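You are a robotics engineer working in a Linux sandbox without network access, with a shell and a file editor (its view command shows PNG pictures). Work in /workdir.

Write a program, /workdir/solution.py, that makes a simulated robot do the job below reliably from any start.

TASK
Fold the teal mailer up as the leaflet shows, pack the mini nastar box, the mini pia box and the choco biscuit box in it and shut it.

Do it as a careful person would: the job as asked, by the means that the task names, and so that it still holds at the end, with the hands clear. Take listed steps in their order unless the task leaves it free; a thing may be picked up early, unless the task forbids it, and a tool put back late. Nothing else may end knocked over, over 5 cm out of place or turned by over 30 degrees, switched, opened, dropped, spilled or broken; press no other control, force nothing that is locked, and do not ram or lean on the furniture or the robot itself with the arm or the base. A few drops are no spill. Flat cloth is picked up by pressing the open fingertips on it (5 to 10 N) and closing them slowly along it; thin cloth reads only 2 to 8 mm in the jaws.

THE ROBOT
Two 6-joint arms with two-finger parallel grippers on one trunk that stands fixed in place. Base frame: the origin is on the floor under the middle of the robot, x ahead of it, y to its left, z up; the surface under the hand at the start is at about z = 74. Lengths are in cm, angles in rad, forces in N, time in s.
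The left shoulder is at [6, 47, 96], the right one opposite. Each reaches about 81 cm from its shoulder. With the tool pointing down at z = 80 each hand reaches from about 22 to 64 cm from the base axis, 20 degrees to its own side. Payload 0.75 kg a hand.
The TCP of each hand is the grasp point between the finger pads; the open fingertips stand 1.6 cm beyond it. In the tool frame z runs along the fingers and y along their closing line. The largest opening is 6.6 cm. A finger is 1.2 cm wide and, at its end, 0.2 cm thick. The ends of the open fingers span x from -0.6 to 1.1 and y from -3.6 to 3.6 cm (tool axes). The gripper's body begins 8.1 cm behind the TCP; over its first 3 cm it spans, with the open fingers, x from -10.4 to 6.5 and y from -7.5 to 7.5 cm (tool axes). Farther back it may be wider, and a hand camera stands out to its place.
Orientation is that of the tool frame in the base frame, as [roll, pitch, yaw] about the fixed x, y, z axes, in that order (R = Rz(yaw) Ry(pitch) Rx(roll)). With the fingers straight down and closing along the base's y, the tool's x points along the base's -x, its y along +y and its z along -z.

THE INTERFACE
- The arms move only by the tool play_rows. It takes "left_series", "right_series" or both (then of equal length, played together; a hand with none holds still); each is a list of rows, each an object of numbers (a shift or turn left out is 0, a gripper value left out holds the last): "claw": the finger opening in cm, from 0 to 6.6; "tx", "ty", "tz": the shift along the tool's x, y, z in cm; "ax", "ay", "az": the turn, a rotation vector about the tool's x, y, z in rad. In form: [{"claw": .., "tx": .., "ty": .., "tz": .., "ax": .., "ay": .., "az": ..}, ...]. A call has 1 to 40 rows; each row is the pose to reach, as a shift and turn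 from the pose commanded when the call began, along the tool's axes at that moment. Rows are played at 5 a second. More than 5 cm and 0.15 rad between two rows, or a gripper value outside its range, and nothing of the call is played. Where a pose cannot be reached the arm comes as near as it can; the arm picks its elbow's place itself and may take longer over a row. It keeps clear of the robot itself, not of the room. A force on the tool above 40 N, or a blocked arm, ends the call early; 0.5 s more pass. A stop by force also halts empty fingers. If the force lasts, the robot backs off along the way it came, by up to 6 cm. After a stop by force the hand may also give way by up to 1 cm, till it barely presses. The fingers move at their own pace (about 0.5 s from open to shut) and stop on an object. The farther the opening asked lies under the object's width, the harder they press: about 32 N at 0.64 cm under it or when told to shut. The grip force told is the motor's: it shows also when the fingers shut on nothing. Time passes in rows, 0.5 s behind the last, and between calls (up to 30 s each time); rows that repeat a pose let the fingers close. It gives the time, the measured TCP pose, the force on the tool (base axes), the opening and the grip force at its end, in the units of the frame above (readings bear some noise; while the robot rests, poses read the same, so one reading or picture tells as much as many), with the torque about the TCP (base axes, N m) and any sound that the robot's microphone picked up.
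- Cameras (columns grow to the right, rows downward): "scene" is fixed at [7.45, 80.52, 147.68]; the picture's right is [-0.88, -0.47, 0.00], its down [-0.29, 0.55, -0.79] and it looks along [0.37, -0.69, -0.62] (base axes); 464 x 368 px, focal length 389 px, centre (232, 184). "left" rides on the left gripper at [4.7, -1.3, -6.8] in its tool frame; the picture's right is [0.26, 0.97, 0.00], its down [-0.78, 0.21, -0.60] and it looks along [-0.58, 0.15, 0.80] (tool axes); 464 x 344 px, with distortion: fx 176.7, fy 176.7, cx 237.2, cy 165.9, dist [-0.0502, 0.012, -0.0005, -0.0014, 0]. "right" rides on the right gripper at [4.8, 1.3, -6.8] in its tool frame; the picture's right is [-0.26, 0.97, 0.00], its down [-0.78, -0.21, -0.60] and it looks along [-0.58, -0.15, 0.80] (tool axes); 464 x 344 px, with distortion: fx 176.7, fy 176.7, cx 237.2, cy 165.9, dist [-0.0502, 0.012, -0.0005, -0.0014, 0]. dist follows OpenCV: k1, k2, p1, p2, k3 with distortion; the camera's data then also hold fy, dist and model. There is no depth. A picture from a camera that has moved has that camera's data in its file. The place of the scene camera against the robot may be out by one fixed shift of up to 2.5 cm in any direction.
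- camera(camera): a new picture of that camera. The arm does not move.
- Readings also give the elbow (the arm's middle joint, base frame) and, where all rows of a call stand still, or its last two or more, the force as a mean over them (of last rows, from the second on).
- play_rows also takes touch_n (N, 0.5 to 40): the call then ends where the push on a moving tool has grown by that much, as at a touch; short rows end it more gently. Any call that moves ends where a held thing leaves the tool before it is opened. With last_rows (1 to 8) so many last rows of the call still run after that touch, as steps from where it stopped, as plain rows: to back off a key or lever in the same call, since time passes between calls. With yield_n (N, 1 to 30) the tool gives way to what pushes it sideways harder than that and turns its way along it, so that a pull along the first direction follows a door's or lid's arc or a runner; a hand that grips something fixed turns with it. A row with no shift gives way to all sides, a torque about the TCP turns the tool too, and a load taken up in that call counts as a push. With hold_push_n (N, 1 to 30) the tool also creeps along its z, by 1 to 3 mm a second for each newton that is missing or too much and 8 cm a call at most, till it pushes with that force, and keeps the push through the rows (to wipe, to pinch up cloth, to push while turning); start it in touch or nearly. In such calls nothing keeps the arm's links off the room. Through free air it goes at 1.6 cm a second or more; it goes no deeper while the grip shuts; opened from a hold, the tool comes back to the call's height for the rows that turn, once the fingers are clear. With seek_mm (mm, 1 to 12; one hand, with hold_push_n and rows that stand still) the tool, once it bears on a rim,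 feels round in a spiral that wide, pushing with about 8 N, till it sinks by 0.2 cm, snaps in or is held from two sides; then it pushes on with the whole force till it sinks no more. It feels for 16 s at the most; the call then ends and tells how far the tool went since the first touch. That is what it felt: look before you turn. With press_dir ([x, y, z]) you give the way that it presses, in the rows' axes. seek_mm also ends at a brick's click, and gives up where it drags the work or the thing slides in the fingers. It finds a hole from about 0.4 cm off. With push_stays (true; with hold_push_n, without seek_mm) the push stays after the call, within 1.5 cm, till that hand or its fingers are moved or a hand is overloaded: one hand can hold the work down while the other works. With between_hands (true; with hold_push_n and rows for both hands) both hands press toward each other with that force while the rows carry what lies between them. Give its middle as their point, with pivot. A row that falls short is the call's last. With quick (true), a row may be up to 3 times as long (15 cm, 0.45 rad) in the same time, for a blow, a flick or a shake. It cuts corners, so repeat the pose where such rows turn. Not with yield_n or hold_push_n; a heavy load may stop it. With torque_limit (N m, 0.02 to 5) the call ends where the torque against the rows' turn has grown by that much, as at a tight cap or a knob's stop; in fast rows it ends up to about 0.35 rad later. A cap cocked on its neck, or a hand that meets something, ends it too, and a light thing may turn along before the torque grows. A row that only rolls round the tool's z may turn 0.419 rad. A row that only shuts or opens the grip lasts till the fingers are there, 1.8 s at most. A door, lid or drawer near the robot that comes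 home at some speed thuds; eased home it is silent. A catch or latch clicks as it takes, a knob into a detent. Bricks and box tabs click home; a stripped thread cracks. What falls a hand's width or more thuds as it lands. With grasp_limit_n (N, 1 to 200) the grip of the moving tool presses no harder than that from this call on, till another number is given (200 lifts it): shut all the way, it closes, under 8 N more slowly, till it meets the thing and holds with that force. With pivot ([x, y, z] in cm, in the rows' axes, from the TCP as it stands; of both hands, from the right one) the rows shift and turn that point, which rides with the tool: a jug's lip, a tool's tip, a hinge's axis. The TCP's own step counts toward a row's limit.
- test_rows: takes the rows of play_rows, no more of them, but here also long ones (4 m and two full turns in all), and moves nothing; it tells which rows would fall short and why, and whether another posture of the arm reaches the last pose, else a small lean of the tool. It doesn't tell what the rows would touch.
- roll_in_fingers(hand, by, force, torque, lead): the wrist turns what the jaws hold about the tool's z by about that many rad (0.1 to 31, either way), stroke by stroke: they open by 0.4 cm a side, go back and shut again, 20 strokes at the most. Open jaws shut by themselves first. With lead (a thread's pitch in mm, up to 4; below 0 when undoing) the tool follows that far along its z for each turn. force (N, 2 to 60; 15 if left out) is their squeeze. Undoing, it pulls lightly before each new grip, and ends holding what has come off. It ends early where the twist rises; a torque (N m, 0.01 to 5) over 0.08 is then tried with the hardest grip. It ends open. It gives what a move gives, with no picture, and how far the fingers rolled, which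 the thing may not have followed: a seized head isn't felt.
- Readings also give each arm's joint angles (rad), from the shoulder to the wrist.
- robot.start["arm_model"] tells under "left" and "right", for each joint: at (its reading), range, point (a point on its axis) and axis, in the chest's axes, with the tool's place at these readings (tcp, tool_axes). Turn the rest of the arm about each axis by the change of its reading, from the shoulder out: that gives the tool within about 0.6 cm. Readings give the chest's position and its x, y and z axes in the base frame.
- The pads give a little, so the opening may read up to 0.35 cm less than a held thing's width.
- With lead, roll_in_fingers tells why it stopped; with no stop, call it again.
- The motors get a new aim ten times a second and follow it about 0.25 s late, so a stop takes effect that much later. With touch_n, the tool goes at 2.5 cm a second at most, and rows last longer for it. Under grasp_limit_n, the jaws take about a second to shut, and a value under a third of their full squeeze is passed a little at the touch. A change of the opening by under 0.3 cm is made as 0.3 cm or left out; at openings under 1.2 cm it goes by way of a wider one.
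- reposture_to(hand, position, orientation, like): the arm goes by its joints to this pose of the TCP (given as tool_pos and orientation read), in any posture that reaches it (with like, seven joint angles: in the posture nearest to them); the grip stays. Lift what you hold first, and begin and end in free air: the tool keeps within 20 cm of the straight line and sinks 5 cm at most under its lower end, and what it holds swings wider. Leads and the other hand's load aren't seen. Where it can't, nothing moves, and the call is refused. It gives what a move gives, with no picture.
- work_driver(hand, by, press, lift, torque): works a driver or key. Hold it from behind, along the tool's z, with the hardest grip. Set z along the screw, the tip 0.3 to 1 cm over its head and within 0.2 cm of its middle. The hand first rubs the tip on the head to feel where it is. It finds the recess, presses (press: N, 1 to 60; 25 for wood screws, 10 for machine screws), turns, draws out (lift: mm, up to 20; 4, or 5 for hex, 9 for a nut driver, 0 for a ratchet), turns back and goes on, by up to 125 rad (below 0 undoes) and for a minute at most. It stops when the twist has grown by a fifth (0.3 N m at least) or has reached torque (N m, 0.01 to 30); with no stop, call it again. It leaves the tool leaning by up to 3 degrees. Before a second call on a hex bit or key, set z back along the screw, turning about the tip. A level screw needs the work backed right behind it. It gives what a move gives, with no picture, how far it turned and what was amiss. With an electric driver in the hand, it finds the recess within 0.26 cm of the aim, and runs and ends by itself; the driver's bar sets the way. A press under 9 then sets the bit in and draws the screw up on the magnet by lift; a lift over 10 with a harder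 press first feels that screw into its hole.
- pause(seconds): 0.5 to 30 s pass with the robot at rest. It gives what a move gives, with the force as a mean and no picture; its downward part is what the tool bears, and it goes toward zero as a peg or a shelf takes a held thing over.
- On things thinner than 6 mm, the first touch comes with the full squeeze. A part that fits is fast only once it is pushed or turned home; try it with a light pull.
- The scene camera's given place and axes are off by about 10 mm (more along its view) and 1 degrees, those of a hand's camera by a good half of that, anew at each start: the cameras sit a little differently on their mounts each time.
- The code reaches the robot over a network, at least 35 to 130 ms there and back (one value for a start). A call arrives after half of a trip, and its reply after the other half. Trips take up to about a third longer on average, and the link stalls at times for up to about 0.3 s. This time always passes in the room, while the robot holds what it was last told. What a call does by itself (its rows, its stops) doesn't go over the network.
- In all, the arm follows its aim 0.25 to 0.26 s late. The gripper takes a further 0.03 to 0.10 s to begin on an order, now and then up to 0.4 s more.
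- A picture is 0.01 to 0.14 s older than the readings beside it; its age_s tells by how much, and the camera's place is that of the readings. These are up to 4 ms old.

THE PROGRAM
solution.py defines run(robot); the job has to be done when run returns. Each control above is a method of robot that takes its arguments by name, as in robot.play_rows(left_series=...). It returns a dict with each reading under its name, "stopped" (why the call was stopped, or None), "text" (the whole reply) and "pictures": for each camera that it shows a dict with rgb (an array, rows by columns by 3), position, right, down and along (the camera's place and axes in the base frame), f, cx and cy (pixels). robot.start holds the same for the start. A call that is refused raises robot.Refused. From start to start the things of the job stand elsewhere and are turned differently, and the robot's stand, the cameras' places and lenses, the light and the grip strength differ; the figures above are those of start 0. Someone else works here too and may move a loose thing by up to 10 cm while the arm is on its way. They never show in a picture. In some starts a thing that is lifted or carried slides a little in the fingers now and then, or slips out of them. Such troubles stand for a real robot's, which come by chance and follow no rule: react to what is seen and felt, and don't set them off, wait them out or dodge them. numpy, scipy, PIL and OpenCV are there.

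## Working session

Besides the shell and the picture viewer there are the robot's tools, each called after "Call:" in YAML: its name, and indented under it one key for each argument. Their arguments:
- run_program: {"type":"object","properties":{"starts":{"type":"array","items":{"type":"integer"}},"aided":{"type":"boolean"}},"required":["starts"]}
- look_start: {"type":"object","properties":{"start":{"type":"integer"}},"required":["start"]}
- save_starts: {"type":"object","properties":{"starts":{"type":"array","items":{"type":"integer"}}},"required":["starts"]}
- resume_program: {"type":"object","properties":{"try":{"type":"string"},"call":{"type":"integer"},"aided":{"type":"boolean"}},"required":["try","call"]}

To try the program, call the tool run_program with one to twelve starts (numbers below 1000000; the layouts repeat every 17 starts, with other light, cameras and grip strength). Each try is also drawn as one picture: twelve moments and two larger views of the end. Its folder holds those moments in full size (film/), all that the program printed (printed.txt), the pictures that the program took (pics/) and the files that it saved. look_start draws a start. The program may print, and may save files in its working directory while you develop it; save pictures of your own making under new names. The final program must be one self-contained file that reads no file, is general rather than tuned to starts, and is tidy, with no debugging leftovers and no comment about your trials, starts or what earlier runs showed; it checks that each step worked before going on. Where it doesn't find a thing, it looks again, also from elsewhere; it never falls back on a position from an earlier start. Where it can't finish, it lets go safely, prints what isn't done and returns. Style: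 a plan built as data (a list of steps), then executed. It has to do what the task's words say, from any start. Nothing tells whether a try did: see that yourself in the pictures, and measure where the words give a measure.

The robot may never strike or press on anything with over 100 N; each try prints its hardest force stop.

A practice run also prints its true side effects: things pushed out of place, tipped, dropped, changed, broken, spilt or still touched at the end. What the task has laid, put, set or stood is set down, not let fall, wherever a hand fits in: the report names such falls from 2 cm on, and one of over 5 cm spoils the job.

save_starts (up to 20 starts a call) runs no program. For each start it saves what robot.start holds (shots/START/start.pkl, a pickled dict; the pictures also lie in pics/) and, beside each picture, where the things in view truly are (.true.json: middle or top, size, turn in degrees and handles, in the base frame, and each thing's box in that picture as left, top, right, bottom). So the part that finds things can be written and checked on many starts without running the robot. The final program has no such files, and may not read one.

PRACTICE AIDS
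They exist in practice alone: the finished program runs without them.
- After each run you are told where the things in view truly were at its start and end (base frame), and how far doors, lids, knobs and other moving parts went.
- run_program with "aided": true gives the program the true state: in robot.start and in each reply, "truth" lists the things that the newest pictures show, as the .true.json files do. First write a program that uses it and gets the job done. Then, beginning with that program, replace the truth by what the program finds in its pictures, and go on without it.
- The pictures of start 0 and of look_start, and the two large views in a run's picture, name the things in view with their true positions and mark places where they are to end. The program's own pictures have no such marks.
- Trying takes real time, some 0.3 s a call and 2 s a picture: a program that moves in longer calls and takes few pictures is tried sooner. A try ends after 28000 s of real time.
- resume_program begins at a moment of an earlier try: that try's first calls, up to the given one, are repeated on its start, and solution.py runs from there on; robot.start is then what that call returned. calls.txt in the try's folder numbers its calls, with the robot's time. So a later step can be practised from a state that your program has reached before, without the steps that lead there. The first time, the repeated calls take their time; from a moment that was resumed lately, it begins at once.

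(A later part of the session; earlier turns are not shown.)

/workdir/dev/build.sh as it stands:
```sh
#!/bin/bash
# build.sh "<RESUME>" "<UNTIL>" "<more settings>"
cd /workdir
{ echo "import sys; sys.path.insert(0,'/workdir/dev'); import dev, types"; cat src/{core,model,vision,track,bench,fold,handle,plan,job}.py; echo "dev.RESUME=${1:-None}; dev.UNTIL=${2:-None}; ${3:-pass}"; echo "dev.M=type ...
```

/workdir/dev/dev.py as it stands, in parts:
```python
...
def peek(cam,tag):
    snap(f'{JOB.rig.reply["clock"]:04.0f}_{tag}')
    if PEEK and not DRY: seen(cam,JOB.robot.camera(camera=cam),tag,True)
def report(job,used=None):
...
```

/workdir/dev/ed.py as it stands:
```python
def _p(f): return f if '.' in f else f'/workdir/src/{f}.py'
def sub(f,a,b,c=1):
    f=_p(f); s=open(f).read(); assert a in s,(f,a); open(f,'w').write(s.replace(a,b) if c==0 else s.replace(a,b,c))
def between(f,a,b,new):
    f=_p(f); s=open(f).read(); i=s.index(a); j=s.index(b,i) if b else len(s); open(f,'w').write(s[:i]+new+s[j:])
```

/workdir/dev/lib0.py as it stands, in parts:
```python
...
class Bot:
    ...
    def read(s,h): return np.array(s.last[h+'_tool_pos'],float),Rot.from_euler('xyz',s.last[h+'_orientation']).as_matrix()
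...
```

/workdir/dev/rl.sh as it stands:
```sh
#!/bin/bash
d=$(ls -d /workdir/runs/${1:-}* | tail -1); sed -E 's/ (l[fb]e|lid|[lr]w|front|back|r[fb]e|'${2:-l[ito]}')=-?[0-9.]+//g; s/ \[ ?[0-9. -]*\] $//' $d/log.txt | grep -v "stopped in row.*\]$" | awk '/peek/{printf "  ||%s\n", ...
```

Call:
resume_program:
  try: "061_start62"
  call: 425
  aided: true

```text
start 62: the program ran to its end; ended at 1031 s after 53 calls; force stops 0; side effects: post box front is still touched; post box left roll is still touched; picture: runs/069_start62/film.png
truly, at the start (base frame, cm): teal mailer middle [34.3, -12.2, 74.1], turned -89.0 degrees; mini nastar box middle [23.0, 33.0, 74.8], turned 139.0 degrees; teal mailer inside top [34.7, -12.2, 74.3], turned -89.0 degrees; mini pia box middle [38.1, -44.8, 74.8], turned -52.0 degrees; choco biscuit box middle [47.6, -32.3, 74.8], turned 16.0 degrees; teal mailer right inner wall middle [34.6, -32.6, 74.1], turned to 0.0 degrees (shut 90.0, open 0.0); teal mailer right wall top middle [34.5, -28.7, 74.1], turned to 0.0 degrees (shut 90.0, open 0.0); teal mailer left front ear middle [25.8, -1.7, 74.1], turned to -0.0 degrees (shut 90.0, open 0.0); teal mailer left outer wall middle [34.2, 0.3, 74.1], turned to -0.0 degrees (shut 90.0, open 0.0); teal mailer left wall top middle [34.1, 4.3, 74.1], turned to 0.0 degrees (shut 90.0, open 0.0); teal mailer left inner wall middle [34.1, 8.2, 74.1], turned to 0.0 degrees (shut 90.0, open 0.0); teal mailer right outer wall middle [34.5, -24.7, 74.1], turned to -0.0 degrees (shut 90.0, open 0.0); teal mailer right back ear middle [42.8, -22.7, 74.1], turned to 0.0 degrees (shut 90.0, open 0.0); teal mailer left back ear middle [42.6, -1.4, 74.1], turned to 0.0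 degrees (shut 90.0, open 0.0); teal mailer right lid wing middle [51.3, -22.4, 74.1], turned to 0.0 degrees (shut 90.0, open 0.0); teal mailer front wall middle [25.8, -12.3, 74.1], turned to -0.0 degrees (shut 90.0, open 0.0)
truly, at the end (base frame, cm): teal mailer middle [37.8, -3.2, 74.2], turned -90.0 degrees; mini nastar box middle [28.2, 33.7, 74.8], turned 180.0 degrees; teal mailer inside top [38.2, -3.2, 74.3], turned -90.0 degrees; mini pia box middle [37.7, -48.5, 74.8], turned 1.0 degrees; choco biscuit box middle [60.0, -36.5, 74.8], turned 0.0 degrees; teal mailer left front ear middle [35.0, 5.3, 77.7], turned to 89.4 degrees (shut 90.0, open 0.0); teal mailer front wall middle [32.9, -3.2, 77.8], turned to 89.6 degrees (shut 90.0, open 0.0); teal mailer left inner wall middle [37.8, 4.9, 77.8], turned to 84.7 degrees (shut 90.0, open 0.0); teal mailer left wall top middle [37.8, 5.3, 81.4], turned to 94.7 degrees (shut 90.0, open 0.0); teal mailer left outer wall middle [37.8, 5.6, 77.8], turned to 89.6 degrees (shut 90.0, open 0.0); teal mailer back wall middle [42.7, -3.2, 77.8], turned to 90.5 degrees (shut 90.0, open 0.0); teal mailer right inner wall middle [37.8, -11.3, 77.9], turned to 86.5 degrees (shut 90.0, open 0.0); teal mailer right wall top middle [37.8, -11.7, 81.4], turned to 92.9 degrees (shut 90.0, open 0.0); teal mailer lid middle [45.5, -3.2, 85.2], turned to -37.9 degrees (shut 90.0, open 0.0); teal mailer right outer wall middle [37.8, -12.1, 77.8], turned to 89.7 degrees (shut 90.0, open 0.0); teal mailer left lid wing middle [45.4, 7.2, 85.2], turned to 1.2 degrees (shut 90.0, open 0.0)
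truly, parts that move: teal mailer right inner wall turns from 90 (shut) to 0 (open) degrees: 0 at the start, 0 to 122.1 on the way, 86.5 at the end; teal mailer right wall top turns from 90 (shut) to 0 (open) degrees: 0 at the start, 0 to 94.9 on the way, 92.9 at the end; teal mailer left front ear turns from 90 (shut) to 0 (open) degrees: -0 at the start, -0 to 89.4 on the way, 89.4 at the end; teal mailer left outer wall turns from 90 (shut) to 0 (open) degrees: -0 at the start, -0 to 89.7 on the way, 89.6 at the end; teal mailer left wall top turns from 90 (shut) to 0 (open) degrees: 0 at the start, 0 to 94.7 on the way, 94.7 at the end; teal mailer left inner wall turns from 90 (shut) to 0 (open) degrees: 0 at the start, 0 to 84.7 on the way, 84.7 at the end; teal mailer right outer wall turns from 90 (shut) to 0 (open) degrees: -0 at the start, -0 to 90.4 on the way, 89.7 at the end; teal mailer right back ear turns from 90 (shut) to 0 (open) degrees: 0 at the start, 0 to 0 on the way, 0 at the end
```

```bash
cd /workdir; dev/rl.sh | grep -E '\|\||^-|see'
```

```text
940 r [8.4 0.3 11.0] e -0.07 -0.41 -0.12 F -0 -0 -4 w 3.02   ||free ri=70.9 ro=51.2 rt=28.5
948 r [8.1 -0.4 6.6] e 0.44 0.26 -0.42 F 4 -3 4 w 5.52   ||behind ri=66.4 ro=82.6 rt=25.7
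954 r [8.4 -0.4 5.5] e 0.45 0.38 0.18 F 5 -3 32 w 3.59   ||flat ri=41.8 ro=82.9 rt=74.9
  see 0.82 320 ro=52 rt=45 ri=62 [ 38.   -2.8 -89.5] [0.1 0.4 0.2] !rfe=89
- right roll_side 
966 r [11.9 -0.5 5.8] e -0.09 -0.10 -0.01 F 2 -3 4 w 6.59   ||astride ri=64.2 ro=51.3 rt=41.8
973 r [7.5 -0.4 4.4] e 0.57 0.06 -0.83 F 6 -4 2 w 2.88   ||dwelt ri=108.3 ro=88.8 rt=49.4
979 r [7.3 -0.4 2.3] e 0.49 0.24 -0.51 F 6 -4 3 w 3.28   ||rolled ri=109.9 ro=89.2 rt=51.7
981 r [8.5 -0.4 2.0] e 0.04 0.46 -0.30 F -10 7 0 w 0.86   ||squeezed ri=121.1 ro=90.4 rt=58.5
985 r [8.5 -0.4 1.4] e 0.15 -0.06 -1.15 F -8 4 7 w 1.01   ||pulled ri=118.4 ro=90.3 rt=61.3
994 r [8.5 -0.4 1.4] e 0.26 -0.17 -1.18 F -8 4 12 w 0.99   ||pulled ri=113.8 ro=90.1 rt=66.1
1003 r [8.5 -0.4 1.4] e 0.30 0.04 -0.81 F -2 0 26 w 0.92   ||pulled ri=114.0 ro=90.3 rt=66.0
1020 r [8.1 -0.4 6.6] e 0.17 -0.00 -0.06 F 4 -4 3 w 5.54   ||behind ri=101.4 ro=90.1 rt=77.9
1025 r [8.4 -0.4 5.5] e 0.14 0.26 0.13 F 2 -3 23 w 3.44   ||flat ri=85.5 ro=89.8 rt=94.9
  see 0.83 314 [ 38.   -2.7 -89.7] [0.2 0.5 0.3]
```

```bash
cd /workdir; dev/rl.sh | sed -n '/^996/,/^1012/p' | head -14
```

```text
996 r [8.5 -0.4 1.0] e 0.49 -0.00 -0.72 F 0 -2 4 w 1.66 
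998 r [8.5 -0.4 2.0] e 0.40 -0.08 -0.79 F 3 -4 3 w 1.41 
1000 r [8.5 -0.4 2.0] e 0.21 -0.11 -0.83 F 3 -3 1 w 0.9 
1003 r [8.5 -0.4 1.4] e 0.30 0.04 -0.81 F -2 0 26 w 0.92   ||pulled ri=114.0 ro=90.3 rt=66.0
1006 r [8.5 -0.4 1.0] e 0.41 -0.08 -0.80 F -2 -1 4 w 1.32 
    ['heard: click']
1007 r [8.5 -0.4 2.0] e 0.38 0.09 -0.53 F -0 -1 3 w 1.32 
1008 r [8.5 -0.4 2.0] e 0.38 0.09 -0.53 F -1 -0 4 w 1.32 
1010 r [8.5 -0.4 2.0] e 0.54 0.14 -0.65 F -0 -0 2 w 3.02 
1011 r [8.5 -0.4 11.0] e 0.39 0.17 -0.84 F -1 -0 -5 w 3.02 
1016 r [16.1 -0.4 13.6] e 0.24 0.21 -0.10 F -0 5 -3 w 5.52 
1017 r [16.1 -0.4 6.6] e 0.09 0.44 -0.22 F 1 -4 5 w 5.52 
1020 r [8.1 -0.4 6.6] e 0.17 -0.00 -0.06 F 4 -4 3 w 5.54   ||behind ri=101.4 ro=90.1 rt=77.9
1025 r [8.4 -0.4 5.5] e 0.14 0.26 0.13 F 2 -3 23 w 3.44   ||flat ri=85.5 ro=89.8 rt=94.9
```

```bash
cd /workdir; python3 - <<'E'
exec(open('/workdir/dev/ed.py').read())
sub('dev/dev.py','if PEEK and not DRY:','if (PEEK is True or PEEK and tag in PEEK) and not DRY:')
E
cat dev/dr.sh dev/drall.sh; dev/build.sh None None pass; time dev/drall.sh 2 7 11 2>&1 | cut -c1-220 | tail -30
```

```text
#!/bin/bash
cd /workdir; python3 dev/dry.py | grep -v -E '^   (width|good|dwell)' | awk '/^- /{h=$0;next}{if(h!=""){print h;h=""};print}' | awk '{k=$0; gsub(/[-0-9.@ ]/,"",k)} k!=p{print} {p=k}' | cut -c1-150
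#!/bin/bash
cd /workdir; export OMP_NUM_THREADS=1 OPENBLAS_NUM_THREADS=1
echo ${@:-$(seq 0 16)} | tr ' ' '\n' | xargs -P2 -I{} sh -c 'S={} D=_{} TH=0.3 python3 dev/dry.py > /tmp/dr_{}.txt 2>&1'
for s in ${@:-$(seq 0 16)}; do echo "#$s $(grep -E '^workplace' /tmp/dr_$s.txt | tr -s ' ') carries $(grep -c carry /tmp/dr_$s.txt) drags $(grep -c 'None drag' /tmp/dr_$s.txt) $(grep -E 'TROUBLE|Error|dry time' /tmp/dr_$s.txt| tr '\n' ' ' | cut -c1-120)"; grep CLOSE /tmp/dr_$s.txt | grep -v 'inner:0' | cut -c1-110; done
#2 workplace [ 37.3 -1. -90. ] [ 35. -3. -85.] carries 5 drags 2  dry time 1343.8000000000047 
   CLOSE l [-15.8   9.9   7.9] 14 leaf:-0.8@13
   CLOSE l [-9.9  8.4  3.4] 7 leaf:-0.9@0
   CLOSE l [-11.1  -7.9   3.5] 7 stand:0.3@6
   CLOSE l [-18.3  10.4  12.2] 17 leaf:-0.1@16
   CLOSE l [-11.7   9.    9.4] 6 leaf:-0.5@2
#7 workplace [ 37.3 -7. -95. ] [ 37.3 -1. -90. ] carries 5 drags 2  dry time 1346.6000000000047 
   CLOSE r [8.5 0.7 0.5] 13 body-right wing:0.1@8
#11 workplace [ 37.3 -11. -90. ] [ 37.3 -1. -90. ] carries 6 drags 2  dry time 1341.400000000005 
   CLOSE r [ 4.5 -0.   0.5] 19 body-right wing:0.1@16 body-lid:0.3@16
real	1m4.920s
user	1m38.154s
sys	0m0.676s
```

```bash
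cd /workdir; dev/build.sh None None "dev.PEEK={'dwelt','squeezed'}"
```

```text
(no output)
```

Call:
run_program:
  starts: [75,56,62,76,77,78,80,81]
  aided: true

```text
start 75: the program ran to its end; ended at 1592 s after 741 calls; force stops 0; side effects: none; picture: runs/070_start75/film.png
truly, at the start (base frame, cm): teal mailer middle [34.8, -7.7, 74.1], turned -125.0 degrees; mini nastar box middle [36.2, 24.7, 74.8], turned -43.0 degrees; teal mailer inside top [35.2, -7.9, 74.3], turned -125.0 degrees; mini pia box middle [23.2, -38.7, 74.8], turned 88.0 degrees; choco biscuit box middle [30.5, -43.7, 74.8], turned -87.0 degrees; teal mailer left front ear middle [34.2, 5.9, 74.1], turned to -0.0 degrees (shut 90.0, open 0.0); teal mailer left outer wall middle [42.1, 2.5, 74.1], turned to -0.0 degrees (shut 90.0, open 0.0); teal mailer left wall top middle [44.4, 5.7, 74.1], turned to 0.0 degrees (shut 90.0, open 0.0); teal mailer front wall middle [27.9, -2.7, 74.1], turned to -0.0 degrees (shut 90.0, open 0.0); teal mailer left inner wall middle [46.7, 8.9, 74.1], turned to 0.0 degrees (shut 90.0, open 0.0); teal mailer right lid wing middle [42.5, -25.9, 74.1], turned to 0.0 degrees (shut 90.0, open 0.0); teal mailer left back ear middle [47.9, -3.9, 74.1], turned to 0.0 degrees (shut 90.0, open 0.0); teal mailer back wall middle [41.8, -12.7, 74.1], turned to -0.0 degrees (shut 90.0, open 0.0); teal mailer right back ear middle [35.5, -21.2, 74.1], turned to 0.0 degrees (shut 90.0, open 0.0); teal mailer right front ear middle [21.8, -11.5, 74.1], turned to -0.0 degrees (shut 90.0, open 0.0); teal mailer tuck flap middle [55.2, -22.2, 74.1], turned to -0.0 degrees (shut 90.0, open 0.0)
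truly, at the end (base frame, cm): teal mailer middle [36.0, -0.9, 74.1], turned -100.0 degrees; mini nastar box middle [36.5, -0.6, 75.1], turned 82.0 degrees; choco biscuit box middle [35.4, -1.0, 78.2], turned -93.0 degrees; teal mailer left wall top middle [37.5, 7.5, 81.4], turned to 94.7 degrees (shut 90.0, open 0.0); teal mailer right wall top middle [34.6, -9.3, 81.4], turned to 92.4 degrees (shut 90.0, open 0.0); teal mailer left outer wall middle [37.6, 7.8, 77.8], turned to 89.7 degrees (shut 90.0, open 0.0); teal mailer right outer wall middle [34.5, -9.6, 77.8], turned to 89.6 degrees (shut 90.0, open 0.0); teal mailer right lid wing middle [35.0, -8.5, 78.6], turned to 89.2 degrees (shut 90.0, open 0.0); teal mailer left inner wall middle [37.5, 7.1, 77.8], turned to 84.7 degrees (shut 90.0, open 0.0); teal mailer right inner wall middle [34.6, -8.9, 77.9], turned to 87.1 degrees (shut 90.0, open 0.0); teal mailer left lid wing middle [37.6, 6.3, 78.6], turned to 96.8 degrees (shut 90.0, open 0.0); teal mailer lid middle [36.1, -0.9, 81.2], turned to 91.4 degrees (shut 90.0, open 0.0); teal mailer tuck flap middle [31.5, -0.1, 77.7], turned to 88.2 degrees (shut 90.0, open 0.0); teal mailer front wall middle [31.2, 0.0, 77.8], turned to 89.3 degrees (shut 90.0, open 0.0); teal mailer back wall middle [40.8, -1.7, 77.8], turned to 91.0 degrees (shut 90.0, open 0.0); leaflet middle [65.7, 28.6, 87.3], turned -93.0 degrees
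truly, parts that move: teal mailer left front ear turns from 90 (shut) to 0 (open) degrees: -0 at the start, -40 to 163 on the way, 89.4 at the end; teal mailer left outer wall turns from 90 (shut) to 0 (open) degrees: -0 at the start, -0.1 to 90.5 on the way, 89.7 at the end; teal mailer left wall top turns from 90 (shut) to 0 (open) degrees: 0 at the start, -0.1 to 98.9 on the way, 94.7 at the end; teal mailer front wall turns from 90 (shut) to 0 (open) degrees: -0 at the start, -0 to 151.6 on the way, 89.3 at the end; teal mailer left inner wall turns from 90 (shut) to 0 (open) degrees: 0 at the start, 0 to 110.8 on the way, 84.7 at the end; teal mailer right lid wing turns from 90 (shut) to 0 (open) degrees: 0 at the start, -23.9 to 163.2 on the way, 89.2 at the end; teal mailer left back ear turns from 90 (shut) to 0 (open) degrees: 0 at the start, -71.2 to 158.1 on the way, 89.4 at the end; teal mailer back wall turns from 90 (shut) to 0 (open) degrees: -0 at the start, -0 to 97.6 on the way, 91 at the end
In the move clear_away, the mini nastar box has been moved.
In the move pack, the load has slipped.
The mailer is folded, packed and shut.

start 56: the program ran to its end; ended at 1510 s after 733 calls; force stops 0; side effects: none; picture: runs/070_start56/film.png
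truly, at the start (base frame, cm): teal mailer middle [34.9, 5.8, 74.1], turned -82.0 degrees; mini nastar box middle [22.4, 25.3, 74.8], turned 104.0 degrees; teal mailer inside top [35.2, 5.8, 74.3], turned -82.0 degrees; mini pia box middle [34.4, -26.7, 74.8], turned 109.0 degrees; choco biscuit box middle [61.8, -10.9, 74.8], turned -160.0 degrees; teal mailer right front ear middle [28.1, -6.0, 74.1], turned to -0.0 degrees (shut 90.0, open 0.0); teal mailer left outer wall middle [33.1, 18.2, 74.1], turned to -0.0 degrees (shut 90.0, open 0.0); teal mailer left wall top middle [32.5, 22.1, 74.1], turned to 0.0 degrees (shut 90.0, open 0.0); teal mailer left front ear middle [25.0, 15.1, 74.1], turned to -0.0 degrees (shut 90.0, open 0.0); teal mailer right outer wall middle [36.6, -6.6, 74.1], turned to -0.0 degrees (shut 90.0, open 0.0); teal mailer right wall top middle [37.2, -10.5, 74.1], turned to 0.0 degrees (shut 90.0, open 0.0); teal mailer left inner wall middle [32.0, 25.9, 74.1], turned to 0.0 degrees (shut 90.0, open 0.0); teal mailer right inner wall middle [37.7, -14.4, 74.1], turned to 0.0 degrees (shut 90.0, open 0.0); teal mailer front wall middle [26.4, 4.6, 74.1], turned to -0.0 degrees (shut 90.0, open 0.0); teal mailer left back ear middle [41.7, 17.5, 74.1], turned to 0.0 degrees (shut 90.0, open 0.0); teal mailer back wall middle [43.3, 7.0, 74.1], turned to -0.0 degrees (shut 90.0, open 0.0)
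truly, at the end (base frame, cm): teal mailer middle [37.2, -0.5, 74.2], turned -91.0 degrees; mini pia box middle [37.3, -1.1, 76.6], turned 89.0 degrees; choco biscuit box middle [37.3, -0.5, 78.2], turned 89.0 degrees; teal mailer right wall top middle [37.1, -9.0, 81.4], turned to 93.7 degrees (shut 90.0, open 0.0); teal mailer left wall top middle [37.3, 8.0, 81.4], turned to 94.8 degrees (shut 90.0, open 0.0); teal mailer right outer wall middle [37.1, -9.3, 77.8], turned to 89.6 degrees (shut 90.0, open 0.0); teal mailer left outer wall middle [37.3, 8.4, 77.8], turned to 89.6 degrees (shut 90.0, open 0.0); teal mailer right inner wall middle [37.1, -8.6, 77.8], turned to 85.7 degrees (shut 90.0, open 0.0); teal mailer right lid wing middle [37.3, -8.0, 78.6], turned to 93.8 degrees (shut 90.0, open 0.0); teal mailer left lid wing middle [37.5, 7.1, 78.6], turned to 92.9 degrees (shut 90.0, open 0.0); teal mailer left inner wall middle [37.3, 7.7, 77.8], turned to 84.6 degrees (shut 90.0, open 0.0); teal mailer lid middle [37.2, -0.5, 81.3], turned to 91.4 degrees (shut 90.0, open 0.0); teal mailer tuck flap middle [32.5, -0.4, 77.8], turned to 88.3 degrees (shut 90.0, open 0.0); teal mailer front wall middle [32.2, -0.4, 77.8], turned to 89.3 degrees (shut 90.0, open 0.0); teal mailer back wall middle [42.0, -0.5, 77.8], turned to 91.0 degrees (shut 90.0, open 0.0); leaflet middle [65.6, 43.9, 87.3], turned -92.0 degrees
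truly, parts that move: teal mailer right front ear turns from 90 (shut) to 0 (open) degrees: -0 at the start, -45.3 to 163.1 on the way, 89.4 at the end; teal mailer left outer wall turns from 90 (shut) to 0 (open) degrees: -0 at the start, -0.1 to 90.4 on the way, 89.6 at the end; teal mailer left wall top turns from 90 (shut) to 0 (open) degrees: 0 at the start, 0 to 98.8 on the way, 94.8 at the end; teal mailer left front ear turns from 90 (shut) to 0 (open) degrees: -0 at the start, -45.3 to 159.7 on the way, 89.4 at the end; teal mailer right outer wall turns from 90 (shut) to 0 (open) degrees: -0 at the start, -0 to 90.4 on the way, 89.6 at the end; teal mailer right wall top turns from 90 (shut) to 0 (open) degrees: 0 at the start, 0 to 99 on the way, 93.7 at the end; teal mailer left inner wall turns from 90 (shut) to 0 (open) degrees: 0 at the start, 0 to 110.5 on the way, 84.6 at the end; teal mailer right inner wall turns from 90 (shut) to 0 (open) degrees: 0 at the start, 0 to 110.5 on the way, 85.7 at the end
The mailer is folded, packed and shut.

start 62: the program ran to its end; ended at 1430 s after 709 calls; force stops 0; side effects: none; picture: runs/070_start62/film.png
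truly, at the start (base frame, cm): teal mailer middle [34.3, -12.2, 74.1], turned -89.0 degrees; mini nastar box middle [23.0, 33.0, 74.8], turned 139.0 degrees; teal mailer inside top [34.7, -12.2, 74.3], turned -89.0 degrees; mini pia box middle [38.1, -44.8, 74.8], turned -52.0 degrees; choco biscuit box middle [47.6, -32.3, 74.8], turned 16.0 degrees; teal mailer right inner wall middle [34.6, -32.6, 74.1], turned to 0.0 degrees (shut 90.0, open 0.0); teal mailer right wall top middle [34.5, -28.7, 74.1], turned to 0.0 degrees (shut 90.0, open 0.0); teal mailer left front ear middle [25.8, -1.7, 74.1], turned to -0.0 degrees (shut 90.0, open 0.0); teal mailer left outer wall middle [34.2, 0.3, 74.1], turned to -0.0 degrees (shut 90.0, open 0.0); teal mailer left wall top middle [34.1, 4.3, 74.1], turned to 0.0 degrees (shut 90.0, open 0.0); teal mailer left inner wall middle [34.1, 8.2, 74.1], turned to 0.0 degrees (shut 90.0, open 0.0); teal mailer right outer wall middle [34.5, -24.7, 74.1], turned to -0.0 degrees (shut 90.0, open 0.0); teal mailer right back ear middle [42.8, -22.7, 74.1], turned to 0.0 degrees (shut 90.0, open 0.0); teal mailer left back ear middle [42.6, -1.4, 74.1], turned to 0.0 degrees (shut 90.0, open 0.0); teal mailer right lid wing middle [51.3, -22.4, 74.1], turned to 0.0 degrees (shut 90.0, open 0.0); teal mailer front wall middle [25.8, -12.3, 74.1], turned to -0.0 degrees (shut 90.0, open 0.0)
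truly, at the end (base frame, cm): teal mailer middle [37.2, -1.8, 74.1], turned -86.0 degrees; mini pia box middle [37.4, -1.8, 76.7], turned 92.0 degrees; choco biscuit box middle [37.3, -1.9, 78.3], turned -87.0 degrees; teal mailer right wall top middle [37.7, -10.3, 81.4], turned to 93.7 degrees (shut 90.0, open 0.0); teal mailer left wall top middle [36.7, 6.7, 81.4], turned to 94.7 degrees (shut 90.0, open 0.0); teal mailer right outer wall middle [37.7, -10.7, 77.8], turned to 89.6 degrees (shut 90.0, open 0.0); teal mailer left outer wall middle [36.6, 7.0, 77.8], turned to 89.7 degrees (shut 90.0, open 0.0); teal mailer right inner wall middle [37.7, -10.0, 77.8], turned to 85.8 degrees (shut 90.0, open 0.0); teal mailer right lid wing middle [37.9, -9.2, 78.6], turned to 95.8 degrees (shut 90.0, open 0.0); teal mailer left inner wall middle [36.7, 6.3, 77.8], turned to 84.7 degrees (shut 90.0, open 0.0); teal mailer left lid wing middle [37.0, 5.7, 78.6], turned to 92.6 degrees (shut 90.0, open 0.0); teal mailer lid middle [37.2, -1.8, 81.2], turned to 91.4 degrees (shut 90.0, open 0.0); teal mailer tuck flap middle [32.6, -2.1, 77.7], turned to 88.3 degrees (shut 90.0, open 0.0); teal mailer front wall middle [32.3, -2.2, 77.8], turned to 89.3 degrees (shut 90.0, open 0.0); teal mailer back wall middle [42.0, -1.5, 77.8], turned to 91.0 degrees (shut 90.0, open 0.0); leaflet middle [67.7, 20.2, 87.3], turned -88.0 degrees
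truly, parts that move: teal mailer right inner wall turns from 90 (shut) to 0 (open) degrees: 0 at the start, 0 to 110.4 on the way, 85.8 at the end; teal mailer right wall top turns from 90 (shut) to 0 (open) degrees: 0 at the start, -0.1 to 98.8 on the way, 93.7 at the end; teal mailer left front ear turns from 90 (shut) to 0 (open) degrees: -0 at the start, -33.2 to 161.8 on the way, 89.4 at the end; teal mailer left outer wall turns from 90 (shut) to 0 (open) degrees: -0 at the start, -0.1 to 90.5 on the way, 89.7 at the end; teal mailer left wall top turns from 90 (shut) to 0 (open) degrees: 0 at the start, -0.1 to 95.1 on the way, 94.7 at the end; teal mailer left inner wall turns from 90 (shut) to 0 (open) degrees: 0 at the start, 0 to 111.3 on the way, 84.7 at the end; teal mailer right outer wall turns from 90 (shut) to 0 (open) degrees: -0 at the start, -0 to 90.4 on the way, 89.6 at the end; teal mailer right back ear turns from 90 (shut) to 0 (open) degrees: 0 at the start, -62.4 to 157.1 on the way, 89.4 at the end
The mailer is folded, packed and shut.

start 76: the program ran to its end; ended at 1583 s after 728 calls; force stops 0; side effects: none; picture: runs/070_start76/film.png
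truly, at the start (base frame, cm): teal mailer middle [41.4, -25.1, 74.1], turned 18.0 degrees; mini nastar box middle [47.4, 26.8, 74.8], turned -14.0 degrees; teal mailer inside top [41.3, -24.7, 74.3], turned 18.0 degrees; mini pia box middle [35.8, -47.8, 74.8], turned -49.0 degrees; choco biscuit box middle [65.7, -31.0, 74.8], turned -67.0 degrees; teal mailer tuck flap middle [33.7, -1.3, 74.1], turned to -0.0 degrees (shut 90.0, open 0.0); teal mailer left front ear middle [33.9, -36.3, 74.1], turned to -0.0 degrees (shut 90.0, open 0.0); teal mailer front wall middle [44.0, -33.2, 74.1], turned to -0.0 degrees (shut 90.0, open 0.0); teal mailer lid middle [36.1, -9.0, 74.1], turned to -0.0 degrees (shut 90.0, open 0.0); teal mailer right lid wing middle [46.0, -5.9, 74.1], turned to 0.0 degrees (shut 90.0, open 0.0); teal mailer left outer wall middle [29.5, -28.9, 74.1], turned to -0.0 degrees (shut 90.0, open 0.0); teal mailer left lid wing middle [26.3, -12.3, 74.1], turned to 0.0 degrees (shut 90.0, open 0.0); teal mailer left wall top middle [25.7, -30.2, 74.1], turned to -0.0 degrees (shut 90.0, open 0.0); teal mailer right front ear middle [54.1, -29.7, 74.1], turned to -0.0 degrees (shut 90.0, open 0.0); teal mailer back wall middle [38.7, -16.9, 74.1], turned to -0.0 degrees (shut 90.0, open 0.0); teal mailer left inner wall middle [22.0, -31.4, 74.1], turned to -0.0 degrees (shut 90.0, open 0.0)
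truly, at the end (base frame, cm): teal mailer middle [37.5, -2.2, 74.1], turned -88.0 degrees; mini pia box middle [37.6, -2.7, 76.7], turned -89.0 degrees; choco biscuit box middle [37.7, -1.8, 78.3], turned -89.0 degrees; teal mailer right wall top middle [37.7, -10.7, 81.4], turned to 93.3 degrees (shut 90.0, open 0.0); teal mailer left wall top middle [37.2, 6.3, 81.4], turned to 94.8 degrees (shut 90.0, open 0.0); teal mailer right outer wall middle [37.7, -11.1, 77.8], turned to 89.6 degrees (shut 90.0, open 0.0); teal mailer left outer wall middle [37.2, 6.6, 77.8], turned to 89.6 degrees (shut 90.0, open 0.0); teal mailer right inner wall middle [37.7, -10.3, 77.9], turned to 86.2 degrees (shut 90.0, open 0.0); teal mailer right lid wing middle [37.9, -9.7, 78.6], turned to 93.2 degrees (shut 90.0, open 0.0); teal mailer left inner wall middle [37.2, 5.9, 77.8], turned to 84.7 degrees (shut 90.0, open 0.0); teal mailer left lid wing middle [37.5, 5.1, 78.6], turned to 97.9 degrees (shut 90.0, open 0.0); teal mailer lid middle [37.5, -2.2, 81.2], turned to 91.4 degrees (shut 90.0, open 0.0); teal mailer tuck flap middle [32.8, -2.3, 77.7], turned to 88.3 degrees (shut 90.0, open 0.0); teal mailer front wall middle [32.5, -2.3, 77.8], turned to 89.3 degrees (shut 90.0, open 0.0); teal mailer back wall middle [42.3, -2.1, 77.8], turned to 91.0 degrees (shut 90.0, open 0.0); leaflet middle [71.8, 29.7, 87.3], turned -97.0 degrees
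truly, parts that move: teal mailer tuck flap turns from 90 (shut) to 0 (open) degrees: -0 at the start, -0 to 138.8 on the way, 88.3 at the end; teal mailer left front ear turns from 90 (shut) to 0 (open) degrees: -0 at the start, -29.8 to 164 on the way, 89.4 at the end; teal mailer front wall turns from 90 (shut) to 0 (open) degrees: -0 at the start, -0 to 149.1 on the way, 89.3 at the end; teal mailer lid turns from 90 (shut) to 0 (open) degrees: -0 at the start, -71.4 to 91.5 on the way, 91.4 at the end; teal mailer right lid wing turns from 90 (shut) to 0 (open) degrees: 0 at the start, -22.3 to 172 on the way, 93.2 at the end; teal mailer left outer wall turns from 90 (shut) to 0 (open) degrees: -0 at the start, -0 to 90.5 on the way, 89.6 at the end; teal mailer left lid wing turns from 90 (shut) to 0 (open) degrees: 0 at the start, 0 to 167.6 on the way, 97.9 at the end; teal mailer left wall top turns from 90 (shut) to 0 (open) degrees: -0 at the start, -0.1 to 98.2 on the way, 94.8 at the end
The mailer is folded, packed and shut.

start 77: the program ran to its end; ended at 1505 s after 725 calls; force stops 0; side effects: none; picture: runs/070_start77/film.png
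truly, at the start (base frame, cm): teal mailer middle [29.7, 7.7, 74.1], turned -119.0 degrees; mini nastar box middle [31.2, 35.2, 74.8], turned 50.0 degrees; teal mailer inside top [30.0, 7.6, 74.3], turned -119.0 degrees; mini pia box middle [54.7, -19.8, 74.8], turned -30.0 degrees; choco biscuit box middle [29.5, -32.3, 74.8], turned -44.0 degrees; teal mailer right lid wing middle [39.4, -9.4, 74.1], turned to 0.0 degrees (shut 90.0, open 0.0); teal mailer left outer wall middle [35.7, 18.7, 74.1], turned to -0.0 degrees (shut 90.0, open 0.0); teal mailer right back ear middle [31.9, -5.6, 74.1], turned to 0.0 degrees (shut 90.0, open 0.0); teal mailer left back ear middle [42.2, 13.0, 74.1], turned to 0.0 degrees (shut 90.0, open 0.0); teal mailer left front ear middle [27.5, 21.1, 74.1], turned to -0.0 degrees (shut 90.0, open 0.0); teal mailer left wall top middle [37.6, 22.2, 74.1], turned to 0.0 degrees (shut 90.0, open 0.0); teal mailer back wall middle [37.2, 3.6, 74.1], turned to -0.0 degrees (shut 90.0, open 0.0); teal mailer front wall middle [22.2, 11.9, 74.1], turned to -0.0 degrees (shut 90.0, open 0.0); teal mailer left inner wall middle [39.5, 25.6, 74.1], turned to 0.0 degrees (shut 90.0, open 0.0); teal mailer lid middle [44.5, -0.4, 74.1], turned to -0.0 degrees (shut 90.0, open 0.0); teal mailer tuck flap middle [51.6, -4.3, 74.1], turned to -0.0 degrees (shut 90.0, open 0.0)
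truly, at the end (base frame, cm): teal mailer middle [37.0, -1.4, 74.2], turned -87.0 degrees; mini pia box middle [37.0, -1.3, 76.7], turned -88.0 degrees; choco biscuit box middle [37.1, -1.3, 78.3], turned 92.0 degrees; teal mailer left wall top middle [36.6, 7.1, 81.4], turned to 94.8 degrees (shut 90.0, open 0.0); teal mailer right wall top middle [37.3, -9.9, 81.4], turned to 93.3 degrees (shut 90.0, open 0.0); teal mailer left outer wall middle [36.6, 7.4, 77.8], turned to 89.6 degrees (shut 90.0, open 0.0); teal mailer right outer wall middle [37.4, -10.3, 77.8], turned to 89.6 degrees (shut 90.0, open 0.0); teal mailer left inner wall middle [36.6, 6.7, 77.8], turned to 84.6 degrees (shut 90.0, open 0.0); teal mailer left lid wing middle [36.9, 6.1, 78.6], turned to 94.3 degrees (shut 90.0, open 0.0); teal mailer right inner wall middle [37.3, -9.5, 77.9], turned to 86.1 degrees (shut 90.0, open 0.0); teal mailer right lid wing middle [37.6, -8.9, 78.6], turned to 94.9 degrees (shut 90.0, open 0.0); teal mailer lid middle [37.0, -1.4, 81.2], turned to 91.4 degrees (shut 90.0, open 0.0); teal mailer tuck flap middle [32.3, -1.6, 77.7], turned to 88.3 degrees (shut 90.0, open 0.0); teal mailer front wall middle [32.0, -1.6, 77.8], turned to 89.3 degrees (shut 90.0, open 0.0); teal mailer back wall middle [41.8, -1.2, 77.8], turned to 91.0 degrees (shut 90.0, open 0.0); leaflet middle [76.7, 34.3, 87.3], turned -90.0 degrees
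truly, parts that move: teal mailer right lid wing turns from 90 (shut) to 0 (open) degrees: 0 at the start, -22.6 to 165.4 on the way, 94.9 at the end; teal mailer left outer wall turns from 90 (shut) to 0 (open) degrees: -0 at the start, -0 to 90.5 on the way, 89.6 at the end; teal mailer right back ear turns from 90 (shut) to 0 (open) degrees: 0 at the start, -73.7 to 161 on the way, 89.4 at the end; teal mailer left back ear turns from 90 (shut) to 0 (open) degrees: 0 at the start, -73.7 to 161.2 on the way, 89.4 at the end; teal mailer left front ear turns from 90 (shut) to 0 (open) degrees: -0 at the start, -36.3 to 162.6 on the way, 89.4 at the end; teal mailer left wall top turns from 90 (shut) to 0 (open) degrees: 0 at the start, -0.1 to 98.5 on the way, 94.8 at the end; teal mailer back wall turns from 90 (shut) to 0 (open) degrees: -0 at the start, -0 to 107.2 on the way, 91 at the end; teal mailer front wall turns from 90 (shut) to 0 (open) degrees: -0 at the start, -0 to 150.7 on the way, 89.3 at the end
The mailer is folded, packed and shut.

start 78: the program ran to its end; ended at 1390 s after 683 calls; force stops 0; side effects: none; picture: runs/070_start78/film.png
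truly, at the start (base frame, cm): teal mailer middle [40.1, -15.9, 74.1], turned -116.0 degrees; mini nastar box middle [29.1, 17.3, 74.8], turned -6.0 degrees; teal mailer inside top [40.5, -16.1, 74.3], turned -116.0 degrees; mini pia box middle [31.8, -48.4, 74.8], turned -160.0 degrees; choco biscuit box middle [44.0, -36.9, 74.8], turned -17.0 degrees; teal mailer left front ear middle [37.2, -2.7, 74.1], turned to -0.0 degrees (shut 90.0, open 0.0); teal mailer front wall middle [32.5, -12.2, 74.1], turned to 0.0 degrees (shut 90.0, open 0.0); teal mailer left outer wall middle [45.6, -4.6, 74.1], turned to 0.0 degrees (shut 90.0, open 0.0); teal mailer right front ear middle [27.9, -21.9, 74.1], turned to -0.0 degrees (shut 90.0, open 0.0); teal mailer left wall top middle [47.3, -1.1, 74.1], turned to -0.0 degrees (shut 90.0, open 0.0); teal mailer left inner wall middle [49.0, 2.5, 74.1], turned to -0.0 degrees (shut 90.0, open 0.0); teal mailer right outer wall middle [34.7, -27.2, 74.1], turned to 0.0 degrees (shut 90.0, open 0.0); teal mailer left back ear middle [52.3, -9.9, 74.1], turned to 0.0 degrees (shut 90.0, open 0.0); teal mailer back wall middle [47.9, -19.6, 74.1], turned to -0.0 degrees (shut 90.0, open 0.0); teal mailer right inner wall middle [31.3, -34.3, 74.1], turned to -0.0 degrees (shut 90.0, open 0.0); teal mailer right wall top middle [33.0, -30.8, 74.1], turned to -0.0 degrees (shut 90.0, open 0.0)
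truly, at the end (base frame, cm): teal mailer middle [38.0, -2.5, 74.1], turned -97.0 degrees; mini pia box middle [38.2, -2.4, 76.7], turned -97.0 degrees; choco biscuit box middle [38.0, -2.7, 78.3], turned 83.0 degrees; teal mailer left wall top middle [39.0, 6.0, 81.4], turned to 94.5 degrees (shut 90.0, open 0.0); teal mailer right wall top middle [37.0, -10.9, 81.4], turned to 93.8 degrees (shut 90.0, open 0.0); teal mailer left outer wall middle [39.0, 6.3, 77.8], turned to 89.7 degrees (shut 90.0, open 0.0); teal mailer right outer wall middle [36.9, -11.3, 77.8], turned to 89.6 degrees (shut 90.0, open 0.0); teal mailer left inner wall middle [38.9, 5.6, 77.8], turned to 84.9 degrees (shut 90.0, open 0.0); teal mailer right inner wall middle [37.0, -10.5, 77.8], turned to 85.6 degrees (shut 90.0, open 0.0); teal mailer right lid wing middle [37.4, -10.0, 78.6], turned to 93.5 degrees (shut 90.0, open 0.0); teal mailer left lid wing middle [39.1, 4.8, 78.6], turned to 98.0 degrees (shut 90.0, open 0.0); teal mailer lid middle [38.0, -2.5, 81.3], turned to 91.3 degrees (shut 90.0, open 0.0); teal mailer tuck flap middle [33.4, -1.9, 77.8], turned to 88.3 degrees (shut 90.0, open 0.0); teal mailer front wall middle [33.1, -1.9, 77.8], turned to 89.3 degrees (shut 90.0, open 0.0); teal mailer back wall middle [42.8, -3.0, 77.8], turned to 91.0 degrees (shut 90.0, open 0.0); leaflet middle [71.0, 28.1, 87.3], turned -85.0 degrees
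truly, parts that move: teal mailer left front ear turns from 90 (shut) to 0 (open) degrees: -0 at the start, -42 to 161 on the way, 89.6 at the end; teal mailer front wall turns from 90 (shut) to 0 (open) degrees: 0 at the start, 0 to 152.1 on the way, 89.3 at the end; teal mailer left outer wall turns from 90 (shut) to 0 (open) degrees: 0 at the start, 0 to 90.5 on the way, 89.7 at the end; teal mailer right front ear turns from 90 (shut) to 0 (open) degrees: -0 at the start, -42 to 162.6 on the way, 89.4 at the end; teal mailer left wall top turns from 90 (shut) to 0 (open) degrees: -0 at the start, -0 to 99 on the way, 94.5 at the end; teal mailer left inner wall turns from 90 (shut) to 0 (open) degrees: -0 at the start, -0 to 110.3 on the way, 84.9 at the end; teal mailer right outer wall turns from 90 (shut) to 0 (open) degrees: 0 at the start, 0 to 90.4 on the way, 89.6 at the end; teal mailer left back ear turns from 90 (shut) to 0 (open) degrees: 0 at the start, -71.7 to 160 on the way, 89.4 at the end
The mailer is folded, packed and shut.

start 80: the program ran to its end; ended at 1537 s after 738 calls; force stops 0; side effects: none; picture: runs/070_start80/film.png
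truly, at the start (base frame, cm): teal mailer middle [25.3, -4.9, 74.1], turned -96.0 degrees; mini nastar box middle [22.8, 33.2, 74.8], turned 78.0 degrees; teal mailer inside top [25.7, -4.9, 74.3], turned -96.0 degrees; mini pia box middle [33.4, -32.1, 74.8], turned 169.0 degrees; choco biscuit box middle [50.4, -26.5, 74.8], turned -123.0 degrees; teal mailer left back ear middle [34.9, 4.8, 74.1], turned to 0.0 degrees (shut 90.0, open 0.0); teal mailer left wall top middle [27.2, 11.5, 74.1], turned to 0.0 degrees (shut 90.0, open 0.0); teal mailer left outer wall middle [26.7, 7.6, 74.1], turned to -0.0 degrees (shut 90.0, open 0.0); teal mailer left inner wall middle [27.6, 15.4, 74.1], turned to 0.0 degrees (shut 90.0, open 0.0); teal mailer left lid wing middle [43.2, 3.6, 74.1], turned to 0.0 degrees (shut 90.0, open 0.0); teal mailer back wall middle [33.9, -5.8, 74.1], turned to -0.0 degrees (shut 90.0, open 0.0); teal mailer left front ear middle [18.2, 6.7, 74.1], turned to -0.0 degrees (shut 90.0, open 0.0); teal mailer right lid wing middle [40.9, -17.0, 74.1], turned to 0.0 degrees (shut 90.0, open 0.0); teal mailer right back ear middle [32.5, -16.4, 74.1], turned to 0.0 degrees (shut 90.0, open 0.0); teal mailer lid middle [42.2, -6.8, 74.1], turned to -0.0 degrees (shut 90.0, open 0.0); teal mailer right inner wall middle [23.1, -25.1, 74.1], turned to 0.0 degrees (shut 90.0, open 0.0)
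truly, at the end (base frame, cm): teal mailer middle [38.1, -2.0, 74.1], turned -86.0 degrees; mini pia box middle [38.1, -2.0, 76.5], turned 94.0 degrees; choco biscuit box middle [38.3, -1.9, 78.1], turned -86.0 degrees; teal mailer right wall top middle [38.7, -10.5, 81.4], turned to 93.5 degrees (shut 90.0, open 0.0); teal mailer left wall top middle [37.6, 6.5, 81.4], turned to 94.7 degrees (shut 90.0, open 0.0); teal mailer right outer wall middle [38.7, -10.8, 77.8], turned to 89.6 degrees (shut 90.0, open 0.0); teal mailer left outer wall middle [37.6, 6.8, 77.8], turned to 89.7 degrees (shut 90.0, open 0.0); teal mailer right inner wall middle [38.7, -10.1, 77.8], turned to 86.0 degrees (shut 90.0, open 0.0); teal mailer right lid wing middle [38.9, -9.5, 78.6], turned to 94.2 degrees (shut 90.0, open 0.0); teal mailer left inner wall middle [37.6, 6.1, 77.8], turned to 84.7 degrees (shut 90.0, open 0.0); teal mailer left lid wing middle [37.9, 5.5, 78.6], turned to 95.2 degrees (shut 90.0, open 0.0); teal mailer lid middle [38.2, -2.0, 81.2], turned to 91.4 degrees (shut 90.0, open 0.0); teal mailer tuck flap middle [33.5, -2.3, 77.7], turned to 88.3 degrees (shut 90.0, open 0.0); teal mailer front wall middle [33.2, -2.3, 77.8], turned to 89.3 degrees (shut 90.0, open 0.0); teal mailer back wall middle [43.0, -1.7, 77.8], turned to 91.0 degrees (shut 90.0, open 0.0); leaflet middle [68.1, 34.2, 87.3], turned -71.0 degrees
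truly, parts that move: teal mailer left back ear turns from 90 (shut) to 0 (open) degrees: 0 at the start, -71.3 to 160.9 on the way, 89.4 at the end; teal mailer left wall top turns from 90 (shut) to 0 (open) degrees: 0 at the start, -0.1 to 98.6 on the way, 94.7 at the end; teal mailer left outer wall turns from 90 (shut) to 0 (open) degrees: -0 at the start, -0.1 to 90.5 on the way, 89.7 at the end; teal mailer left inner wall turns from 90 (shut) to 0 (open) degrees: 0 at the start, 0 to 111 on the way, 84.7 at the end; teal mailer left lid wing turns from 90 (shut) to 0 (open) degrees: 0 at the start, 0 to 163.4 on the way, 95.2 at the end; teal mailer back wall turns from 90 (shut) to 0 (open) degrees: -0 at the start, -0 to 98.2 on the way, 91 at the end; teal mailer left front ear turns from 90 (shut) to 0 (open) degrees: -0 at the start, -29.1 to 163 on the way, 89.4 at the end; teal mailer right lid wing turns from 90 (shut) to 0 (open) degrees: 0 at the start, -23.2 to 164.2 on the way, 94.2 at the end
The mailer is folded, packed and shut.

start 81: the program ran to its end; ended at 1613 s after 780 calls; force stops 0; side effects: none; picture: runs/070_start81/film.png
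truly, at the start (base frame, cm): teal mailer middle [26.4, -14.9, 74.1], turned -100.0 degrees; mini nastar box middle [35.5, 30.3, 74.8], turned 95.0 degrees; teal mailer inside top [26.8, -15.0, 74.3], turned -100.0 degrees; mini pia box middle [32.7, -45.2, 74.8], turned -31.0 degrees; choco biscuit box middle [45.5, -32.1, 74.8], turned -122.0 degrees; teal mailer left outer wall middle [28.5, -2.6, 74.1], turned to -0.0 degrees (shut 90.0, open 0.0); teal mailer left wall top middle [29.2, 1.4, 74.1], turned to 0.0 degrees (shut 90.0, open 0.0); teal mailer left inner wall middle [29.9, 5.2, 74.1], turned to 0.0 degrees (shut 90.0, open 0.0); teal mailer left back ear middle [36.5, -5.8, 74.1], turned to 0.0 degrees (shut 90.0, open 0.0); teal mailer left front ear middle [19.9, -2.9, 74.1], turned to -0.0 degrees (shut 90.0, open 0.0); teal mailer back wall middle [34.8, -16.4, 74.1], turned to -0.0 degrees (shut 90.0, open 0.0); teal mailer front wall middle [18.0, -13.4, 74.1], turned to -0.0 degrees (shut 90.0, open 0.0); teal mailer right back ear middle [32.8, -26.8, 74.1], turned to 0.0 degrees (shut 90.0, open 0.0); teal mailer left lid wing middle [44.7, -7.6, 74.1], turned to 0.0 degrees (shut 90.0, open 0.0); teal mailer right wall top middle [23.5, -31.1, 74.1], turned to 0.0 degrees (shut 90.0, open 0.0); teal mailer right inner wall middle [22.9, -35.0, 74.1], turned to 0.0 degrees (shut 90.0, open 0.0)
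truly, at the end (base frame, cm): teal mailer middle [31.6, -2.1, 74.2], turned -127.0 degrees; mini pia box middle [31.9, -2.0, 76.7], turned 50.0 degrees; choco biscuit box middle [31.8, -2.2, 78.3], turned -129.0 degrees; teal mailer right wall top middle [26.4, -8.9, 81.4], turned to 93.7 degrees (shut 90.0, open 0.0); teal mailer left wall top middle [36.8, 4.6, 81.4], turned to 94.8 degrees (shut 90.0, open 0.0); teal mailer right outer wall middle [26.2, -9.2, 77.8], turned to 89.6 degrees (shut 90.0, open 0.0); teal mailer left outer wall middle [37.0, 4.9, 77.8], turned to 89.6 degrees (shut 90.0, open 0.0); teal mailer right inner wall middle [26.7, -8.6, 77.8], turned to 85.7 degrees (shut 90.0, open 0.0); teal mailer left inner wall middle [36.6, 4.3, 77.8], turned to 84.6 degrees (shut 90.0, open 0.0); teal mailer right lid wing middle [27.3, -8.2, 78.6], turned to 95.2 degrees (shut 90.0, open 0.0); teal mailer left lid wing middle [36.3, 3.6, 78.6], turned to 95.9 degrees (shut 90.0, open 0.0); leaflet middle [61.1, 29.6, 87.3], turned -81.0 degrees; teal mailer lid middle [31.6, -2.2, 81.2], turned to 91.4 degrees (shut 90.0, open 0.0); teal mailer tuck flap middle [27.9, 0.7, 77.7], turned to 88.3 degrees (shut 90.0, open 0.0); teal mailer front wall middle [27.7, 0.9, 77.8], turned to 89.3 degrees (shut 90.0, open 0.0); teal mailer back wall middle [35.4, -5.1, 77.8], turned to 91.0 degrees (shut 90.0, open 0.0)
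truly, parts that move: teal mailer left outer wall turns from 90 (shut) to 0 (open) degrees: -0 at the start, -0 to 90.5 on the way, 89.6 at the end; teal mailer left wall top turns from 90 (shut) to 0 (open) degrees: 0 at the start, -0.1 to 98.1 on the way, 94.8 at the end; teal mailer left inner wall turns from 90 (shut) to 0 (open) degrees: 0 at the start, 0 to 109.9 on the way, 84.6 at the end; teal mailer left back ear turns from 90 (shut) to 0 (open) degrees: 0 at the start, -68.3 to 160 on the way, 89.4 at the end; teal mailer left front ear turns from 90 (shut) to 0 (open) degrees: -0 at the start, -36.3 to 164.3 on the way, 89.4 at the end; teal mailer back wall turns from 90 (shut) to 0 (open) degrees: -0 at the start, -0 to 96.3 on the way, 91 at the end; teal mailer front wall turns from 90 (shut) to 0 (open) degrees: -0 at the start, -0 to 150.6 on the way, 89.3 at the end; teal mailer right back ear turns from 90 (shut) to 0 (open) degrees: 0 at the start, -68.3 to 160.9 on the way, 89.4 at the end
In the move pack, the load has slipped.
In the move drag, the hands cannot slide the mailer.
The mailer is folded, packed and shut.
```

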